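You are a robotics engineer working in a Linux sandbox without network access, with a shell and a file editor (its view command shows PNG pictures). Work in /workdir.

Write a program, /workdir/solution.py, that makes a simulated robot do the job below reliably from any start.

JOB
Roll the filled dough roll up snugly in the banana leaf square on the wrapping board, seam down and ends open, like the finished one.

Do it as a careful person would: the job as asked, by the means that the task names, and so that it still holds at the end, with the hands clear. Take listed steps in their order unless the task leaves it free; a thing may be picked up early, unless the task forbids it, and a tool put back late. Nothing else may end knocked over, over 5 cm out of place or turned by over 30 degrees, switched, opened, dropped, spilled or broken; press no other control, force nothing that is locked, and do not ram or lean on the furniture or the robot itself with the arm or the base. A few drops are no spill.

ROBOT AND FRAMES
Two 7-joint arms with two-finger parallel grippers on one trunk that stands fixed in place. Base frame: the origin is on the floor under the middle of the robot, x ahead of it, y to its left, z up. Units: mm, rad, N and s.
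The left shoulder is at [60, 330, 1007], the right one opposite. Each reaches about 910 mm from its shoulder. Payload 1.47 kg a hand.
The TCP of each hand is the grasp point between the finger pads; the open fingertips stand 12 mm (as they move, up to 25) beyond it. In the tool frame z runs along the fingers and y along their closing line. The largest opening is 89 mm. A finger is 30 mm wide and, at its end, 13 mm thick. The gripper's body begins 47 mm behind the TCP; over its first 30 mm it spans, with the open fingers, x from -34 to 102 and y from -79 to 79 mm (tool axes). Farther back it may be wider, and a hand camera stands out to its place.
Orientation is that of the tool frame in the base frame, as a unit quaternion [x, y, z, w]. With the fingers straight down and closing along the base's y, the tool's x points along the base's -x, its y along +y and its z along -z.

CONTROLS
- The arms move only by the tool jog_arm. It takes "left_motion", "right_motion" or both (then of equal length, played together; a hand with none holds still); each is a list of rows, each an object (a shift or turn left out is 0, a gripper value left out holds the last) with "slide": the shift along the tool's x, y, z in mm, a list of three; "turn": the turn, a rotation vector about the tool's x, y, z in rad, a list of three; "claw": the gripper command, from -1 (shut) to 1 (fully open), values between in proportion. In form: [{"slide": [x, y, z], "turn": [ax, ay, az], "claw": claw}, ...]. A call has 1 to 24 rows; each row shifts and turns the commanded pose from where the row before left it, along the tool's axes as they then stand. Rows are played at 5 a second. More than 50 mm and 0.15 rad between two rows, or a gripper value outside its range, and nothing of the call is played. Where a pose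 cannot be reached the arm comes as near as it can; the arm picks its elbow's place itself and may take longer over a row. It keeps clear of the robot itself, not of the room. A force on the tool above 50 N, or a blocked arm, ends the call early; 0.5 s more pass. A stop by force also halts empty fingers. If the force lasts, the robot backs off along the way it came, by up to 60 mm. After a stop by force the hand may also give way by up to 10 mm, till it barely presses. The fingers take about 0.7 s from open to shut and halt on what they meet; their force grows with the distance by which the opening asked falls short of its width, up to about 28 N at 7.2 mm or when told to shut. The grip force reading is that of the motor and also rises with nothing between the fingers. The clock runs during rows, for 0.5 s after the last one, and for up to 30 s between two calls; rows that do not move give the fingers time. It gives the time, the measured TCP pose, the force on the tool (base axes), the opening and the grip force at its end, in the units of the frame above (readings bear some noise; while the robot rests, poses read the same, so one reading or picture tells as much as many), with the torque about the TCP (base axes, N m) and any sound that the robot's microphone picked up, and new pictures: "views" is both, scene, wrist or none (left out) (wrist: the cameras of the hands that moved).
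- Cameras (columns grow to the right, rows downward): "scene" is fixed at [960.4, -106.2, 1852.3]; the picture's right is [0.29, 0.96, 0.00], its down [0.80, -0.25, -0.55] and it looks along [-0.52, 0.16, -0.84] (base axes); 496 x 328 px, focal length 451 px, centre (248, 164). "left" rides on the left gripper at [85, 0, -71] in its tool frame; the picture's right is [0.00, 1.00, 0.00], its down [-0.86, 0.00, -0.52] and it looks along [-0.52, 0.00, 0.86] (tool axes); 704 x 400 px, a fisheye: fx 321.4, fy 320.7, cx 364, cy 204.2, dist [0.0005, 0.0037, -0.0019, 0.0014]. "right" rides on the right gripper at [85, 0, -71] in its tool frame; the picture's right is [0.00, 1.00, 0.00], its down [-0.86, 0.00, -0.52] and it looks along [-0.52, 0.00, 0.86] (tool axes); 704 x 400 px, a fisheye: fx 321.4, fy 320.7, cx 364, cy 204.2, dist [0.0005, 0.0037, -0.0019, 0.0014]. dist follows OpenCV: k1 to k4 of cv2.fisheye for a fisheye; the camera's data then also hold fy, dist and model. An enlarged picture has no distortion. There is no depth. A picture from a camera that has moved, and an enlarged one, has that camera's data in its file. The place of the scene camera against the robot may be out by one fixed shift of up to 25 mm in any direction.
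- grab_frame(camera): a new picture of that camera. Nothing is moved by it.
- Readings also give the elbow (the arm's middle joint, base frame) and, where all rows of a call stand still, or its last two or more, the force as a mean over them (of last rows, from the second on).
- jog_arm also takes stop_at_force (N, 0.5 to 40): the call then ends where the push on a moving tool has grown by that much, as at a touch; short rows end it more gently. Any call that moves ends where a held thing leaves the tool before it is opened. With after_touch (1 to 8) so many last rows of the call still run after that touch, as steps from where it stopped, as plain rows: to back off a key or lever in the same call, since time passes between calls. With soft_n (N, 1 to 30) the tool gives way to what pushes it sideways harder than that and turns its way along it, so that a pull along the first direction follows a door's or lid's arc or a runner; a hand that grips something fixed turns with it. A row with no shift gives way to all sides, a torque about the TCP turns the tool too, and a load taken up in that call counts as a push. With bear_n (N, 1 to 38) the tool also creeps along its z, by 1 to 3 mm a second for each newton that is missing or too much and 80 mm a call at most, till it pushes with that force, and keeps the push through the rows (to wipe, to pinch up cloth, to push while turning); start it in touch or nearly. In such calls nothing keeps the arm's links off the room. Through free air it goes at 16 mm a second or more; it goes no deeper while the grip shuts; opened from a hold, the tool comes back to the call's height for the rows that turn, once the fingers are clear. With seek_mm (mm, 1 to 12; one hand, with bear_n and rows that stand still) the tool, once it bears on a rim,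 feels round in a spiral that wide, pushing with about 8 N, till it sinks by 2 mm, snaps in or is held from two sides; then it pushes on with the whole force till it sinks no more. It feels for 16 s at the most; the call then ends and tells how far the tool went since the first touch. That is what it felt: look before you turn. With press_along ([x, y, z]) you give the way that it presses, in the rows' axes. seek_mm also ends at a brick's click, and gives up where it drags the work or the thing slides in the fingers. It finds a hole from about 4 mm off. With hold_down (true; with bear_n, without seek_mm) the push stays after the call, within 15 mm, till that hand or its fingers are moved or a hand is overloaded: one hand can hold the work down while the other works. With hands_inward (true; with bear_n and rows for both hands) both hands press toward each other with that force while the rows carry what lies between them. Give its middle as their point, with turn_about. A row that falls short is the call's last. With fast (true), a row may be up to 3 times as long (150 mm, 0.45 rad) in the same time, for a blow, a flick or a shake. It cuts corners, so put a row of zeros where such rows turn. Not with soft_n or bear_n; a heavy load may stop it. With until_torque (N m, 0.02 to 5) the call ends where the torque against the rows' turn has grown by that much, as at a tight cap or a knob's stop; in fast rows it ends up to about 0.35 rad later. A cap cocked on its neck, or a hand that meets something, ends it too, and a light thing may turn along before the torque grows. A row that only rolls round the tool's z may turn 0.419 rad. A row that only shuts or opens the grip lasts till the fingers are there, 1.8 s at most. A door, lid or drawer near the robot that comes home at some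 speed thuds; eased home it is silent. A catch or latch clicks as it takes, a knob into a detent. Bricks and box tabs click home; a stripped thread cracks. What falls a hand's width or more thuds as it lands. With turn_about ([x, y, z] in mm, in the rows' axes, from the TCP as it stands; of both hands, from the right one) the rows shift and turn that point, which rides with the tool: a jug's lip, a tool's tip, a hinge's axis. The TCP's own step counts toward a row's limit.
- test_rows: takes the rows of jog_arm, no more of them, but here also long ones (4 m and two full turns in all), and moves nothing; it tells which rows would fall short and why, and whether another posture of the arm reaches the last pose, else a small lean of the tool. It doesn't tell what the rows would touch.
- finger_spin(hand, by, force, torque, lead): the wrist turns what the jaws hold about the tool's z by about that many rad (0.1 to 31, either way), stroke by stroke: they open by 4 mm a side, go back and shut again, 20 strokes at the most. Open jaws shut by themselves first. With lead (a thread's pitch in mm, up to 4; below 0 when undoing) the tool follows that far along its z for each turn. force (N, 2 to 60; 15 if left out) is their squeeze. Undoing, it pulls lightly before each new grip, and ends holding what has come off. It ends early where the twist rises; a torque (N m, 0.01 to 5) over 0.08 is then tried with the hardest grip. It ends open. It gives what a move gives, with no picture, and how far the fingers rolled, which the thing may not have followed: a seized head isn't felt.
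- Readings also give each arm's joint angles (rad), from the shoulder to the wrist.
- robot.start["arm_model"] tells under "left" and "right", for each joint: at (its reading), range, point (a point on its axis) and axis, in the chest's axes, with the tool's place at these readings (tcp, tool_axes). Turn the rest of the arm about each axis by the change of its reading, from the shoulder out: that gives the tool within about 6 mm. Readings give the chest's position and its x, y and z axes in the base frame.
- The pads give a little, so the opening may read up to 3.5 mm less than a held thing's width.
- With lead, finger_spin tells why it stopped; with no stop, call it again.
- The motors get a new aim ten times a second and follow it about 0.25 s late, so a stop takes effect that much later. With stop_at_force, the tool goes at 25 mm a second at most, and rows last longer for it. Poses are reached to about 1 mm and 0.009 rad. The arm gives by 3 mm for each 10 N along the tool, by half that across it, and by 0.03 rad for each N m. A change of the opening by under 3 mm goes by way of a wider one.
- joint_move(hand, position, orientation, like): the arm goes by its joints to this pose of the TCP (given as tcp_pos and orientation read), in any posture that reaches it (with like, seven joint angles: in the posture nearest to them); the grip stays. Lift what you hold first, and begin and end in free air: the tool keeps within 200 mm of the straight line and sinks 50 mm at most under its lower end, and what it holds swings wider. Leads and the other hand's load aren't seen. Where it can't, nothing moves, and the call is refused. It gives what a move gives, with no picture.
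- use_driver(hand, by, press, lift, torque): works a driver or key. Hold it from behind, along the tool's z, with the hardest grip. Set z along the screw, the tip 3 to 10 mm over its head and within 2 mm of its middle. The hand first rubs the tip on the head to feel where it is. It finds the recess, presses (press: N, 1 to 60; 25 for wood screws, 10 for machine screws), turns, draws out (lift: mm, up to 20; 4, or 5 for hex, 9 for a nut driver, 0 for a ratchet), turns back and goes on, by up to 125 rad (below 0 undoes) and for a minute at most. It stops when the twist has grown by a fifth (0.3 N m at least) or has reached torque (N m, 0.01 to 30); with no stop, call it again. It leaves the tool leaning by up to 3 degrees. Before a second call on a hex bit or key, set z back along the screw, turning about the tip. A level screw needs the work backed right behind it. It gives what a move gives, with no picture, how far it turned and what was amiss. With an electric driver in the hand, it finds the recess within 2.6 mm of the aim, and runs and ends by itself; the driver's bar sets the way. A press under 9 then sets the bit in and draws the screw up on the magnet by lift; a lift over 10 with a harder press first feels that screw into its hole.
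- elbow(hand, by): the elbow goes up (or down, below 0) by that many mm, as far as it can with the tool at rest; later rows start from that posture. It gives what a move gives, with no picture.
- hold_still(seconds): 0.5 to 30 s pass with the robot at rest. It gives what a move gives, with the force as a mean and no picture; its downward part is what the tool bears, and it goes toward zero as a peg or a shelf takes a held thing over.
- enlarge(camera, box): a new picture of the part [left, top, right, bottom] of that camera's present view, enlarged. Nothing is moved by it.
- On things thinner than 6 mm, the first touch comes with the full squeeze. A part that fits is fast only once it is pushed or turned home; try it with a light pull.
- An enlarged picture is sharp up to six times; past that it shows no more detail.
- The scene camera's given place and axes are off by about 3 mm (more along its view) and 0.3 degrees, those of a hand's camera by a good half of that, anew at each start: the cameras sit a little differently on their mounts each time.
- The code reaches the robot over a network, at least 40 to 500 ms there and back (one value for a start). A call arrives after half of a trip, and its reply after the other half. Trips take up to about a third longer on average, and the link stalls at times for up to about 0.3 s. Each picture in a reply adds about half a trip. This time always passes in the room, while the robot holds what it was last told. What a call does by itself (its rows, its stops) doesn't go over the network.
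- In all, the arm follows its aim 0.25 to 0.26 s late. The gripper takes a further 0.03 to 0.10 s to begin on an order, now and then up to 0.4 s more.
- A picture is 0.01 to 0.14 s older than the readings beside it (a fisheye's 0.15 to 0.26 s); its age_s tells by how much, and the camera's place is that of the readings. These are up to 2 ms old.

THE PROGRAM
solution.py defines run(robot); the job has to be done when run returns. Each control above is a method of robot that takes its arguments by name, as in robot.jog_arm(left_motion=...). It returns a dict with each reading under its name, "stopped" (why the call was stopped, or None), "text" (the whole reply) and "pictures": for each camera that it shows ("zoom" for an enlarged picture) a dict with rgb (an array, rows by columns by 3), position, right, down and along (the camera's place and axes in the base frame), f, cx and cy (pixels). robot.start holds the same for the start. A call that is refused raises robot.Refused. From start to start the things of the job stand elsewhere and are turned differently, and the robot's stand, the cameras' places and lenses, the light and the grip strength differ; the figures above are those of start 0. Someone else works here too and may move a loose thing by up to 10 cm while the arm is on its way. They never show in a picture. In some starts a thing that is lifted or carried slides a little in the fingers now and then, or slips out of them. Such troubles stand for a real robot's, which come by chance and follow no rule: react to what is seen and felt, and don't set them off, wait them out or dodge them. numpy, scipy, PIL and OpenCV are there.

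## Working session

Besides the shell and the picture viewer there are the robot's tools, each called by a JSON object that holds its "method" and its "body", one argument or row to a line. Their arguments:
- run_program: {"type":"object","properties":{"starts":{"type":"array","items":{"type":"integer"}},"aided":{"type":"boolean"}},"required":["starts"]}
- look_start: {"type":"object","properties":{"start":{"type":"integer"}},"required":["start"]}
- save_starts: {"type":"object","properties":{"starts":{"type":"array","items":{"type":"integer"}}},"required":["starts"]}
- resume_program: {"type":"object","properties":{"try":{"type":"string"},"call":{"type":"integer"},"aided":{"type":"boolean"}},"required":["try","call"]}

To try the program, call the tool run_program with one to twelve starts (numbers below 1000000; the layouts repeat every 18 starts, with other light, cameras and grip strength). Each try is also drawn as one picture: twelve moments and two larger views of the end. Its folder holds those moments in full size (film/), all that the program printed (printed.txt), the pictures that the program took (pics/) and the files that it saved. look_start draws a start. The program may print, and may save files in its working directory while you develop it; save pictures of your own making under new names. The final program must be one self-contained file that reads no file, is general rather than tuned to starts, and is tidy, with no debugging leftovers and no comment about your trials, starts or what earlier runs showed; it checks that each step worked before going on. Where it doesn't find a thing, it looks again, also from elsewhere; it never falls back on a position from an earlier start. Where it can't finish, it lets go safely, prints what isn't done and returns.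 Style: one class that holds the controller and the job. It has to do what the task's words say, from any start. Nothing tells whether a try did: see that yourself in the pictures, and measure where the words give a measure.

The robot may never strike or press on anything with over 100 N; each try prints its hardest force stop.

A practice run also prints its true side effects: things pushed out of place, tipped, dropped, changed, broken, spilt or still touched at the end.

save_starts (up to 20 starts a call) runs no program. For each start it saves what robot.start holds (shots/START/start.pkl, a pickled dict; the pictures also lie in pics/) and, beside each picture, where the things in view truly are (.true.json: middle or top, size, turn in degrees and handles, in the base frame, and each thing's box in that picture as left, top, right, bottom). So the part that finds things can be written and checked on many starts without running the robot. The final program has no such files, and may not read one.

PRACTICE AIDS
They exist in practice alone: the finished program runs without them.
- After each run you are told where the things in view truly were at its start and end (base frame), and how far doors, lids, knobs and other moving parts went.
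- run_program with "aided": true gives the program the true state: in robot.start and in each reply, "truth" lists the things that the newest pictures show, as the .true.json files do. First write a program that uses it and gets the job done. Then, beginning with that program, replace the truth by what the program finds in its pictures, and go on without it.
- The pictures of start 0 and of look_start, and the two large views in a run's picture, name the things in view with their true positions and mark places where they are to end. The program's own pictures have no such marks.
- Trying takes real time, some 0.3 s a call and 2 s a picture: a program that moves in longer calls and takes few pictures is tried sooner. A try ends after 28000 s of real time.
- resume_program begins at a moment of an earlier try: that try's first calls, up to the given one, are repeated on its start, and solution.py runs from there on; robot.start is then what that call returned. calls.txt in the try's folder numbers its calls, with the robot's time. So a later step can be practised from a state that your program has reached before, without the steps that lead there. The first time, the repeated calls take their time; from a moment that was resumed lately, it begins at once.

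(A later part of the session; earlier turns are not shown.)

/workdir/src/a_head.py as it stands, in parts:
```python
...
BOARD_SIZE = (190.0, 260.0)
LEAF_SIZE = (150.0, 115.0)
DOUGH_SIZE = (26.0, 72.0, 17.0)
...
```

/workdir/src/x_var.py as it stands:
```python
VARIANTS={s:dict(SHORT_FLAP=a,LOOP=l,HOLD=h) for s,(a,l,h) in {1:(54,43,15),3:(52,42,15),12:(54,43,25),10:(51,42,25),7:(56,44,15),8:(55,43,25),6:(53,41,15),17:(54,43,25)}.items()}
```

```bash
cd /workdir; cat > src/v_test.py <<'E'
import cv2, numpy as np
from scipy import ndimage, optimize
UP = np.array([0.0, 0.0, 1.0])
BOARD_Z=818.; BOARD_SIZE = (190.0, 260.0); LEAF_SIZE = (150.0, 115.0); DOUGH_SIZE = (26.0, 72.0)
def heading(angle): return np.array([np.cos(angle), np.sin(angle), 0.0])
def wrap(angle, period=2 * np.pi): return (angle + period / 2) % period - period / 2
E
cat > src/a2_pictures.py <<'E'
def colours_at(picture, points):
    """The colours that a hand's camera shows at a grid of points; black where it shows none."""
    rays = points - picture["position"]
    right, down, along = (rays @ picture[axis] for axis in ("right", "down", "along"))
    off_axis = np.hypot(right, down) + 1e-9
    angle = np.arctan2(off_axis, along)
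    scale = angle * np.polyval([*picture["dist"][::-1], 1], angle ** 2) / off_axis
    columns = picture["cx"] + picture["f"] * scale * right
    rows = picture["cy"] + picture["fy"] * scale * down
    return cv2.remap(np.ascontiguousarray(picture["rgb"]), columns.astype("f4"), rows.astype("f4"),
                     cv2.INTER_LINEAR).astype("f4")


def grid(centre, angle, along, across):
    """Level grid of points: its rows lie `along` the heading, its columns `across` it."""
    return (centre + np.multiply.outer(along, heading(angle))[:, None]
            + np.multiply.outer(across, heading(angle + np.pi / 2))[None])


def is_green(colours):
    red, green, blue = np.moveaxis(colours, -1, 0)
    return green - np.maximum(red, blue) > 0.045 * (red + green + blue + 20)


def is_wood(colours):
    red, green, blue = np.moveaxis(colours, -1, 0)
    total = red + green + blue + 20
    return (red - green > 0.05 * total) & (red - blue > 0.125 * total) & (green > 1.2 * blue)


def is_shown(colours):
    """False for the black fingers and for what lies outside the picture."""
    return colours.max(-1) > 55


def greenness(colours):
    return colours[..., 1] - colours[..., 0]


def warmth(colours):
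    return colours[..., 0] - colours[..., 2]


def whiteness(colours):
    """High for the white dough and for its yellow filling."""
    red, green, blue = np.moveaxis(colours, -1, 0)
    yellow = (green > 1.5 * blue) & (green > 0.82 * red) & (green < red)
    return np.where(yellow, green, colours.min(-1))


def box_mean(values, size, step):
    return cv2.blur(values.astype("f4"), tuple(int(side / step / 2) * 2 + 1 for side in size[::-1]))


def rim_mean(values, size, step, width=12):
    outer = np.add(size, 2 * width)
    return ((box_mean(values, outer, step) * np.prod(outer)
             - box_mean(values, size, step) * np.prod(size)) / (np.prod(outer) - np.prod(size)))


def leaf_score(colours, step):
    """How well a leaf square on wood fits at each point; about 1 at best."""
    green, wood = is_green(colours) * 1.0, is_wood(colours) * 1.0
    inside = box_mean(green - (is_shown(colours) & (green == 0)), LEAF_SIZE, step)
    return inside * 0.6 + rim_mean(wood - green, LEAF_SIZE, step) * 0.4


def board_score(colours, step):
    wood = is_wood(colours) * 1.0
    other = is_shown(colours) & (wood == 0) & ~is_green(colours)
    return box_mean(wood - other, BOARD_SIZE, step) - rim_mean(wood, BOARD_SIZE, step)


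def dough_score(colours, step):
    """By how much a patch of the dough's shape is whiter than each of its four sides."""
    white = np.log(whiteness(colours) + 10)
    around = np.where(colours.any(-1), white, 6.0)
    sides, ends = box_mean(around, (6, 50), step), box_mean(around, (18, 6), step)
    beside = [np.roll(sides, round(19 / step) * way, 0) for way in (-1, 1)]
    beyond = [np.roll(ends, round(42 / step) * way, 1) for way in (-1, 1)]
    return box_mean(white, (22, 62), step) - np.max(beside + beyond, 0)


def search(picture, score, centre, reach, step):
    """The best fit of a shape on the level of `centre`: its score, middle and heading."""
    ticks = np.arange(-reach - 150, reach + 150, step)
    within = np.hypot(*np.meshgrid(ticks, ticks)) < reach
    best = (-np.inf, centre, 0.0)
    for angle in np.radians(np.arange(-90, 90, 5)):
        points = grid(centre, angle, ticks, ticks)
        scores = np.where(within, score(colours_at(picture, points), step), -np.inf)
        peak = np.unravel_index(scores.argmax(), scores.shape)
        if scores[peak] > best[0]:
            best = (scores[peak], points[peak], angle)
    return best


def fit_edges(picture, feature, centre, angle, size, reach):
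    """Moves the sides of a level box onto the edges where `feature` falls off outward.

    Gives the box's middle, heading and size; a side that is not seen follows the one opposite.
    """
    half = np.array(size) / 2
    for reach in (reach, 3.0):
        steps = np.arange(-reach - 2, reach + 2, 0.25)
        equations, shifts = [], []
        for side in range(4):
            places = np.linspace(-0.8, 0.8, 25) * half[1 - side % 2]
            points = grid(centre, angle + side * np.pi / 2, half[side % 2] + steps, places)
            colours = colours_at(picture, points)
            fall = -ndimage.gaussian_filter1d(feature(colours), 3, axis=0, order=1)[8:-8]
            clear = (fall.max(0) > 1.2) & (colours.max(-1).min(0) > 25)
            equations += [[*np.eye(4)[side], -place] for place in places[clear]]
            shifts += list(steps[8:-8][fall.argmax(0)][clear])
        equations += [[0.1, 0, 0.1, 0, 0], [0, 0.1, 0, 0.1, 0]]
        shifts += list(0.1 * (size - 2 * half))
        equations, shifts = np.array(equations), np.array(shifts)
        *out, turn = optimize.least_squares(lambda x: equations @ x - shifts, np.zeros(5),
                                            loss="soft_l1", f_scale=0.3).x
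        centre = grid(centre, angle, [(out[0] - out[2]) / 2], [(out[1] - out[3]) / 2])[0, 0]
        half = half + np.add(out[:2], out[2:]) / 2
        angle += turn
    return centre, angle, 2 * half


E
cat > vt1.py <<'E'
import glob,pickle,json,time,sys
exec(open('src/v_test.py').read()+open('src/a2_pictures.py').read())
for s in range(18):
    d=pickle.load(open('shots/%d/start.pkl'%s,'rb')); p=d['pictures']['right']; T={}
    for f in glob.glob('shots/%d/pics/*.true.json'%s):
        j=json.load(open(f)); j=j if isinstance(j,list) else [v for v in j.values() if isinstance(v,list)][0]
        T.update({t['name']:t for t in j})
    t=time.time(); c=np.array([550,0,818.])
    L=search(p,leaf_score,c,450,4); B=search(p,board_score,L[1],150,4); D=search(p,dough_score,c-5*UP,520,3)
    Bf=fit_edges(p,warmth,B[1],B[2],BOARD_SIZE,10); Lf=fit_edges(p,greenness,L[1],L[2],LEAF_SIZE,10)
    e=lambda a,n:(a-T[n]['centre'])[:2].round(1)
    ea=lambda a,n:round(np.degrees(wrap(a-np.radians(T[n]['yaw']+90),np.pi)),1)
    print(s,'L %.2f'%L[0],e(Lf[0],'banana leaf square'),Lf[2].round(),'B %.2f'%B[0],e(Bf[0],'wrapping board'),ea(Bf[1],'wrapping board'),Bf[2].round(),'D %.2f'%D[0],e(D[1],'filled dough roll'),ea(D[2],'filled dough roll'),'t %.1f'%(time.time()-t))
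E
python3 vt1.py
```

```text
0 L 0.76 [-2.4 -1.1] [147. 112.] B 0.44 [-6.8 -4.5] 0.1 [195. 256.] D 0.81 [1.5 0.6] -7.0 t 3.2
1 L 0.56 [-0.8  1. ] [149. 113.] B 0.39 [-6.1 -3.7] -0.2 [197. 257.] D 1.00 [0.8 1.9] 1.0 t 2.9
2 L 0.81 [-3.4 -0.1] [148. 113.] B 0.44 [-8.1 -3.7] -0.0 [197. 258.] D 0.75 [-5.5  2.4] -4.0 t 2.7
3 L 0.77 [-0.6  0.3] [148. 113.] B 0.38 [-5.9 -3.4] 0.1 [195. 257.] D 0.84 [0.8 1.2] -2.0 t 2.3
4 L 0.85 [-0.8 -2.3] [147. 112.] B 0.45 [-5.7 -6.7] -0.1 [193. 257.] D 0.65 [-1.  -6.3] 1.0 t 2.0Traceback (most recent call last):
  File "/workdir/vt1.py", line 13, in <module>
    print(s,'L %.2f'%L[0],e(Lf[0],'banana leaf square'),Lf[2].round(),'B %.2f'%B[0],e(Bf[0],'wrapping board'),ea(Bf[1],'wrapping board'),Bf[2].round(),'D %.2f'%D[0],e(D[1],'filled dough roll'),ea(D[2],'filled dough roll'),'t %.1f'%(time.time()-t))
                                                                                    ~^^^^^^^^^^^^^^^^^^^^^^^^
  File "/workdir/vt1.py", line 11, in <lambda>
    e=lambda a,n:(a-T[n]['centre'])[:2].round(1)
                    ~^^^
KeyError: 'wrapping board'
```

```bash
cd /workdir; cat > vt1.py <<'E'
import glob,pickle,json,time,sys
exec(open('src/v_test.py').read()+open('src/a2_pictures.py').read())
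for s in range(18):
    d=pickle.load(open('shots/%d/start.pkl'%s,'rb')); p=d['pictures']['right']; T={}
    for f in glob.glob('shots/%d/pics/*.true.json'%s):
        j=json.load(open(f)); j=j if isinstance(j,list) else [v for v in j.values() if isinstance(v,list)][0]
        T.update({t['name']:t for t in j})
    c=np.array([550,0,818.])
    L=search(p,leaf_score,c,450,4); B=search(p,board_score,L[1],150,4); D=search(p,dough_score,c-5*UP,520,3)
    def others(colours,step,p=p):
        sc=dough_score(colours,step); return sc
    # second best: blank out the dough
    q=dict(p); q['rgb']=p['rgb'].copy(); r=D[1]-p['position']; x,y,z=(r@p[k] for k in('right','down','along')); o=np.hypot(x,y); t=np.arctan2(o,z)
    cv2.circle(q['rgb'],(int(p['cx']+p['f']*t*x/o),int(p['cy']+p['f']*t*y/o)),int(45*p['f']/np.linalg.norm(r)),(110,105,100),-1)
    D2=search(q,dough_score,c-5*UP,520,3)
    e=lambda a,n:(a-T[n]['centre'])[:2].round(1) if n in T else None
    print(s,'L %.2f'%L[0],e(L[1],'banana leaf square'),'B %.2f'%B[0],e(B[1],'wrapping board'),'D %.2f'%D[0],e(D[1],'filled dough roll'),'2nd %.2f'%D2[0],D2[1].round())
E
python3 vt1.py; cat > vt2.py <<'E'
import glob,pickle,json,time,sys
exec(open('src/v_test.py').read()+open('src/a2_pictures.py').read())
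rows=[]
for f in sorted(glob.glob('runs/05[0-3]*/k*_survey.pkl'))[::2]:
    d=pickle.load(open(f,'rb')); p=d['pic']; T=d['truth']; b=T['wrapping board']; yaw=wrap(np.radians(b['yaw'])+np.pi/2-.4,np.pi)+.4
    c=np.array([*d['tcp'][0][:2],818.]); loc=lambda x:np.array([x@heading(yaw),x@heading(yaw+np.pi/2)])
    L=search(p,leaf_score,c,150,3); B=search(p,board_score,c,150,4); Bf=fit_edges(p,warmth,B[1],B[2],BOARD_SIZE,10); Lf=fit_edges(p,greenness,L[1],L[2],LEAF_SIZE,10)
    C=np.array(T['banana leaf square']['corners']); e=max([C[1]-C[0]+C[2]-C[3],C[2]-C[1]+C[3]-C[0]],key=np.linalg.norm)
    row=[L[0],*loc(Lf[0]-C.mean(0)),np.degrees(wrap(Lf[1]-np.arctan2(e[1],e[0]),np.pi)),*Lf[2],B[0],*loc(Bf[0]-b['centre']),np.degrees(wrap(Bf[1]-yaw,np.pi)),*Bf[2]]
    D=search(p,dough_score,c+9*UP,130,2); t=T.get('filled dough roll')
    if t and t['centre'][2]>822:
        Df=fit_edges(p,whiteness,D[1],D[2],DOUGH_SIZE,6); row+=[D[0],*(loc(Df[0]-t['centre'])-row[1:3]),np.degrees(wrap(Df[1]-np.radians(t['yaw']+90),np.pi)),*Df[2]]
    else: print('no dough',round(D[0],2)); row+=[np.nan]*6
    rows.append(row)
np.set_printoptions(linewidth=200,precision=1,suppress=True); R=np.array(rows); print(len(R))
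for n,k in enumerate('Ls Lu Lv La Ll Lw Bs Bu Bv Ba Bl Bw Ds Du Dv Da Dw Dl'.split()): print(k,'mean %.2f sd %.2f min %.2f max %.2f'%(np.nanmean(R[:,n]),np.nanstd(R[:,n]),np.nanmin(R[:,n]),np.nanmax(R[:,n])))
print('B-L u',np.std(R[:,7]-R[:,1]),np.mean(R[:,7]-R[:,1]))
E
python3 vt2.py
```

```text
0 L 0.76 [-4.6 -1.2] B 0.44 [-9.4 -6. ] D 0.81 [1.5 0.6] 2nd 0.38 [1012.  221.  813.]
1 L 0.56 [-3.8 -0.4] B 0.39 [-14.  -6.] D 1.00 [0.8 1.9] 2nd 0.52 [997. 189. 813.]
2 L 0.81 [-3.1 -1.4] B 0.44 [-13.6  -6.2] D 0.75 [-5.5  2.4] 2nd 0.26 [998. 225. 813.]
3 L 0.77 [ 1.1 -1.2] B 0.38 [-9.3 -6.1] D 0.84 [0.8 1.2] 2nd 0.43 [ 805. -167.  813.]
4 L 0.85 [ 1.7 -3.1] B 0.45 [-8.8 -8.9] D 0.65 [-1.  -6.3] 2nd 0.44 [ 803. -170.  813.]
5 L 0.86 [-0.   0.6] B 0.41 None D 0.77 [ 0.3 -5.8] 2nd 0.48 [ 802. -239.  813.]
6 L 0.85 [-1.6 -2.4] B 0.41 [-9.3 -4.4] D 0.68 [ 0.7 -3.1] 2nd 0.55 [ 765. -205.  813.]
7 L 0.89 [-0.3  1.1] B 0.46 [-4.8 -3.9] D 0.85 [0.1 1. ] 2nd 0.49 [ 768. -204.  813.]
8 L 0.89 [-3.9 -2.1] B 0.49 [-2.9 -1.4] D 0.88 [-3.2 -1.1] 2nd 0.39 [743. 245. 813.]
9 L 0.83 [-2.8  0.9] B 0.42 [-7.6 -3.9] D 0.73 [-2.3  1.9] 2nd 0.50 [ 771. -274.  813.]
10 L 0.89 [-0.1 -1.4] B 0.50 [-3.1 -1.4] D 0.88 [ 0.3 -0.5] 2nd 0.36 [ 437. -330.  813.]
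11 L 0.87 [-2.6 -0.7] B 0.40 [-10.3  -2.7] D 0.89 [-1.3  0.4] 2nd 0.51 [ 762. -203.  813.]
12 L 0.83 [-3.2 -1.1] B 0.37 [-7.8 -7.1] D 0.87 [-1.9 -2.5] 2nd 0.46 [ 731. -171.  813.]
13 L 0.87 [-2.7 -0.1] B 0.42 [-10.3  -1.6] D 1.06 [-2.5  0. ] 2nd 0.49 [ 762. -274.  813.]
14 L 0.72 [-8.3 -2. ] B 0.33 None D 0.72 [-5.5 -8.1] 2nd 0.42 [ 796. -169.  813.]
15 L 0.74 [-0.1 -5. ] B 0.33 [-7.7 -7.5] D 0.81 [-0.1 -4.4] 2nd 0.53 [ 765. -278.  813.]
16 L 0.88 [-0.   2.8] B 0.30 [-7.7  0.8] D 0.81 [-2.2  6.4] 2nd 0.46 [ 728. -167.  813.]
17 L 0.87 [1.  0.1] B 0.50 [-1.  -1.9] D 0.96 [1.7 0.1] 2nd 0.43 [ 697. -134.  813.]
no dough 0.18
no dough 0.43
no dough 0.14
no dough 0.16
no dough 0.18
no dough 0.16
no dough 0.45
no dough 0.18
no dough 0.16
no dough 0.2
no dough 0.44
no dough 0.17
no dough 0.19
no dough 0.16
no dough 0.16
no dough 0.47
51
Ls mean 0.73 sd 0.11 min 0.56 max 0.88
Lu mean 0.25 sd 1.22 min -2.07 max 2.88
Lv mean 0.70 sd 0.99 min -1.17 max 2.89
La mean -0.14 sd 0.16 min -0.77 max 0.15
Ll mean 147.54 sd 0.90 min 145.71 max 148.70
Lw mean 112.98 sd 0.58 min 112.02 max 113.87
Bs mean 0.47 sd 0.03 min 0.41 max 0.54
Bu mean -0.32 sd 1.23 min -1.90 max 2.20
Bv mean 4.14 sd 1.08 min 1.73 max 6.06
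Ba mean -0.05 sd 0.25 min -0.81 max 0.34
Bl mean 185.61 sd 0.75 min 184.27 max 186.53
Bw mean 260.00 sd 0.00 min 260.00 max 260.00
Ds mean 1.08 sd 0.08 min 0.81 max 1.17
Du mean 0.02 sd 0.59 min -0.82 max 2.06
Dv mean -1.03 sd 0.36 min -1.80 max -0.39
Da mean -0.32 sd 0.32 min -1.04 max 0.26
Dw mean 25.70 sd 0.49 min 25.13 max 27.46
Dl mean 71.77 sd 0.69 min 70.61 max 72.74
B-L u 0.45675925601903583 -0.5666460991811189
```

```bash
cd /workdir; python3 - <<'E'
import glob,pickle
for f in sorted(glob.glob('runs/053_start8/k*.pkl'))[12:]:
    d=pickle.load(open(f,'rb')); T=d['truth']; print(f.split('/')[-1],{k[:6]:(v['centre'],v.get('yaw')) for k,v in T.items() if k in('wrapping board','filled dough roll')})
E
grep -n "" runs/053_start8/calls.txt | sed -n '98,116p' | cut -c1-220; ls runs/053_start8/film
```

```text
k12_opened.pkl {'filled': ([427.0, -141.0, 827.0], 87.0), 'wrappi': ([448.0, -142.0, 809.0], -94.0)}
k13_kept.pkl {'filled': ([423.0, -141.0, 827.0], 84.0), 'wrappi': ([448.0, -142.0, 809.0], -94.0)}
k14_over.pkl {'filled': ([427.0, -141.0, 827.0], 95.0), 'wrappi': ([448.0, -142.0, 809.0], -94.0)}
k15_let.pkl {'filled': ([441.0, -142.0, 827.0], 98.0), 'wrappi': ([448.0, -142.0, 809.0], -94.0)}
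k16_plate.pkl {'filled': ([441.0, -143.0, 827.0], 94.0), 'wrappi': ([448.0, -142.0, 809.0], -94.0)}
k17_set.pkl {'filled': ([406.0, -140.0, 827.0], 86.0), 'wrappi': ([461.0, -141.0, 809.0], -93.0)}
k18_pressed.pkl {'filled': ([406.0, -140.0, 827.0], 86.0), 'wrappi': ([461.0, -141.0, 809.0], -93.0)}
k19_end.pkl {'filled': ([406.0, -140.0, 827.0], 86.0), 'wrappi': ([461.0, -141.0, 809.0], -93.0)}
k20_later.pkl {'filled': ([406.0, -140.0, 827.0], 86.0), 'wrappi': ([461.0, -141.0, 809.0], -93.0)}
98:98 178.1 s grab_frame
99:99 180.4 s jog_arm
100:100 182.7 s jog_arm
101:101 183.1 s grab_frame
102:102 184.5 s jog_arm
103:103 186.4 s jog_arm
104:104 187.7 s jog_arm
105:105 189.6 s jog_arm
106:106 192.9 s jog_arm
107:107 194.0 s jog_arm
108:108 196.7 s jog_arm
109:109 198.7 s jog_arm
110:110 200.0 s jog_arm
111:111 200.4 s grab_frame
112:112 204.7 s jog_arm
113:113 207.1 s jog_arm
114:114 208.4 s jog_arm
115:115 210.5 s jog_arm
116:116 211.5 s jog_arm
00_0s.png
01_18s.png
02_36s.png
03_52s.png
04_69s.png
05_87s.png
06_115s.png
07_138s.png
08_168s.png
09_199s.png
10_237s.png
11_296s.png
```

```bash
cd /workdir; ls; ls src; cat build.sh; cat src/a_head.py; cat src/b_motion.py
```

```text
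__pycache__
all_scene.png
bl.py
build.sh
e1.py
e10.py
e11.py
e12.py
e13.py
e14.py
e15.py
e16.py
e17.py
e18.py
e19.py
e2.py
e20.py
e21.py
e22.py
e23.py
e3.py
e4.py
e5.py
e6.py
e7.py
e8.py
e9.py
exp.sh
kin.py
kk.py
km.py
lib.py
m.png
m1.png
mont.py
ov.py
pics
post.py
reach.py
runs
rv.py
shots
sm.py
sm2.py
solution.py
src
st.py
start0
strip.py
t1.py
tg.py
tw.py
vt1.py
vt2.py
xp
a2_pictures.py
a_head.py
b_motion.py
d_job.py
v_test.py
x_aided.py
x_var.py
#!/bin/bash
cd /workdir; cat src/a_head.py src/b_motion.py src/d_job.py src/x_aided.py src/x_var.py > solution.py; python3 -c "import ast;ast.parse(open('solution.py').read())"
"""Rolls the filled dough roll up in the banana leaf square, seam down and ends open.

The work is described in the board's frame: u runs from the board's near edge away from
the robot, v along that edge to the left, z up from the board's top.

1. The dough is laid across the leaf, and the leaf is slid till it overhangs the near edge.
2. The short flap is scooped up and held against the dough, and both are turned half round.
3. The short flap is laid over the dough; the left hand keeps it down.
4. The long flap is scooped up, rolled over the short one and drawn tight.
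5. The roll is lifted a little and set down on the free end, which its weight then holds.
"""
import cv2
import numpy as np
from scipy import ndimage, optimize
from scipy.spatial.transform import Rotation

UP = np.array([0.0, 0.0, 1.0])
COUNTER_Z = 800.0
BOARD_Z = 818.0
BOARD_SIZE = (190.0, 260.0)
LEAF_SIZE = (150.0, 115.0)
DOUGH_SIZE = (26.0, 72.0, 17.0)
SHORT_FLAP = 56.0      # leaf between its near edge and the middle of the dough
OVERHANG = 20.0        # leaf beyond the board's edge, for a finger to get under
ASIDE = -8.0           # the right hand works this far off the middle, to leave the left room
NEAR, MIDDLE, FAR = -1, 0, 1
LEFT_REST = np.array([330.0, 520.0, 1150.0])
LEFT_WAYS = ((130, 100), (170, 140), (220, 200), (280, 160), (150, 220))
WRIST_OVER = (1.0, -0.3, 0.0, 2.9, 1.6, -0.9, 0.9)
RIGHT_POSTURE = (0.5, 0.0, 0.0, 1.9, 0.0, 1.4, -1.5)
HOLD = 15
LOOP = 44
LEFT_POSTURE = (0.2, 0.2, 0.25, 2.5, -0.5, -0.7, -1.4)


class Setback(Exception):
    """A step did not come out as it should."""


def unit(vector):
    return np.asarray(vector, float) / np.linalg.norm(vector)


def heading(angle):
    return np.array([np.cos(angle), np.sin(angle), 0.0])


def wrap(angle, period=2 * np.pi):
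    return (angle + period / 2) % period - period / 2


def tool_axes(along, closing):
    """Orientation with the fingers pointing `along` and closing on the line `closing`."""
    z = unit(along)
    y = unit(closing - z * (closing @ z))
    return np.column_stack([np.cross(y, z), y, z])


def tip_reach(width):
    """How far the fingertips stand beyond the TCP at this opening."""
    return np.sqrt(55.0 ** 2 - (width / 2 - 9.0) ** 2) - 29.0


class LeafRoller:
    def __init__(self, robot):
        self.robot = robot
        self.last = robot.start
        self.rest_axes = self.pose("left")[1]
        self.spin = np.pi / 2          # heading of the right hand's closing line, unwrapped
        self.origin = None             # the board's frame
        self.yaw = None
        self.turned = False            # right hand half a turn round, camera on its right
        self.aside = 0.0               # the v at which the right hand works
        self.left_at_work = False


    # ------------------------------------------------------------------ moving

    def pose(self, hand):
        return (np.array(self.last[hand + "_tcp_pos"], float),
                Rotation.from_quat(self.last[hand + "_orientation"]).as_matrix())

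    def rows(self, hand, path, step, turn):
        """The rows that lead from the measured pose through (position, axes, opening) poses."""
        position, axes = self.pose(hand)
        rows = []
        for goal, goal_axes, width in path:
            twist = Rotation.from_matrix(axes.T @ goal_axes).as_rotvec()
            count = int(max(1, np.ceil(np.linalg.norm(goal - position) / step),
                            np.ceil(np.linalg.norm(twist) / turn)))
            for _ in range(count):
                row = {"slide": (axes.T @ (goal - position) / count).tolist(),
                       "turn": (twist / count).tolist()}
                if width is not None:
                    row["claw"] = float(np.clip(width / 44.5 - 1, -1, 1))
                rows.append(row)
                axes = axes @ Rotation.from_rotvec(twist / count).as_matrix()
            position, axes = goal, goal_axes
        return rows

    def can_reach(self, hand, path):
        reply = self.robot.test_rows(**{hand + "_motion": self.rows(hand, path, 1000.0, 3.0)})
        return "would fall short" not in reply["text"]

    def move(self, hand, path, step=40.0, turn=0.14, wait=1, **options):
        """Goes through the poses; gives the reason of a stop, if there was one."""
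        rows = self.rows(hand, path, step, turn) + [{"slide": [0, 0, 0]}] * wait
        for first in range(0, len(rows), 24):
            self.last = self.robot.jog_arm(**{hand + "_motion": rows[first:first + 24]}, **options)
            if self.last["stopped"]:
                return self.last["stopped"]
        if np.linalg.norm(self.pose(hand)[0] - path[-1][0]) > 12:
            return "out of reach"
        return None

    def go(self, hand, path, settle=False, **options):
        """Like move, for a path that has to be played to its end."""
        stopped = self.move(hand, path, **options)
        if stopped == "out of reach" or settle and not stopped:
            stopped = self.move(hand, path[-1:])
        if stopped:
            raise Setback("the %s hand was stopped: %s" % (hand, stopped))

    def together(self, left, right):
        """Moves both hands at once through equally many poses that lie close together."""
        self.last = self.robot.jog_arm(left_motion=self.rows("left", left, 40.0, 0.14),
                                       right_motion=self.rows("right", right, 40.0, 0.14))
        if self.last["stopped"]:
            raise Setback("the hands were stopped: %s" % self.last["stopped"])

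    def swing(self, hand, goals, posture):
        """Changes the arm's posture, going by its joints to the first goal it finds a way to."""
        for position, axes, _ in goals:
            try:
                self.last = self.robot.joint_move(
                    hand=hand, position=position.tolist(), like=list(posture),
                    orientation=Rotation.from_matrix(axes).as_quat().tolist())
            except self.robot.Refused:
                continue
            if self.last["stopped"]:
                raise Setback("the %s arm was stopped: %s" % (hand, self.last["stopped"]))
            return
        raise Setback("the %s arm found no way" % hand)

    def upright(self, tips, spin, width):
        """Right-hand path to fingers straight down, closing along the heading `spin`.

        The wrist can't turn round and round, so the way from the last heading is spelled out.
        """
        start = self.pose("right")[0]
        goal = tips + UP * tip_reach(width)
        count = int(abs(spin - self.spin) / 1.2) + 1
        path = [(start + (goal - start) * share,
                 tool_axes(-UP, heading(self.spin + (spin - self.spin) * share)), width)
                for share in np.linspace(0, 1, count + 1)[1:]]
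        self.spin = spin
        return path

    # ------------------------------------------------------------------ the board's frame

    def direction(self, u, v, z):
        return u * heading(self.yaw) + v * heading(self.yaw + np.pi / 2) + z * UP

    def point(self, u, v, z):
        return self.origin + self.direction(u, v, z)

    def local(self, point):
        offset = np.asarray(point, float) - self.origin
        return np.array([offset @ heading(self.yaw), offset @ heading(self.yaw + np.pi / 2),
                         offset[2]])

    def finger(self, side, u, z, lean, width):
        """Right-hand pose with the inner tip edge of one finger (or their middle) at u, z.

        The fingers close along u; a positive lean tilts the hand toward the robot, in degrees.
        """
        lean = np.radians(lean)
        along = self.direction(np.sin(lean), 0, -np.cos(lean))
        across = self.direction(np.cos(lean), 0, np.sin(lean))
        position = (self.point(u, self.aside, z) - side * across * width / 2
                    - along * tip_reach(width))
        return position, tool_axes(along, -across if self.turned else across), width

    def stroke(self, side, points, pace=3.0):
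        """Poses that lead a fingertip slowly through (u, z, lean, opening) points."""
        points = np.array(points, float)
        path = []
        for start, goal in zip(points, points[1:]):
            du, dz, dlean, dwidth = np.abs(goal - start)
            count = int(np.ceil(max(np.hypot(du, dz), dlean / 1.5, dwidth / 2, 0.1) / pace))
            path += [self.finger(side, *(start + (goal - start) * (i + 1) / count))
                     for i in range(count)]
        return path

    def trace(self, side, points, pace=3.0):
        """Plays a stroke piece by piece, each from the measured pose, so errors don't add up."""
        for piece in zip(points, points[1:]):
            self.go("right", self.stroke(side, piece, pace), wait=0)

    def left_finger(self, u, v, z):
        """Left-hand pose, shut and reaching in from the left, its lower tip edge at u, v, z."""
        slant = np.radians(60)
        along = self.direction(0, -np.sin(slant), -np.cos(slant))
        across = self.direction(0, -np.cos(slant), np.sin(slant))
        return self.point(u, v, z) + 7 * across - along * tip_reach(0), tool_axes(along, -across), 0
```

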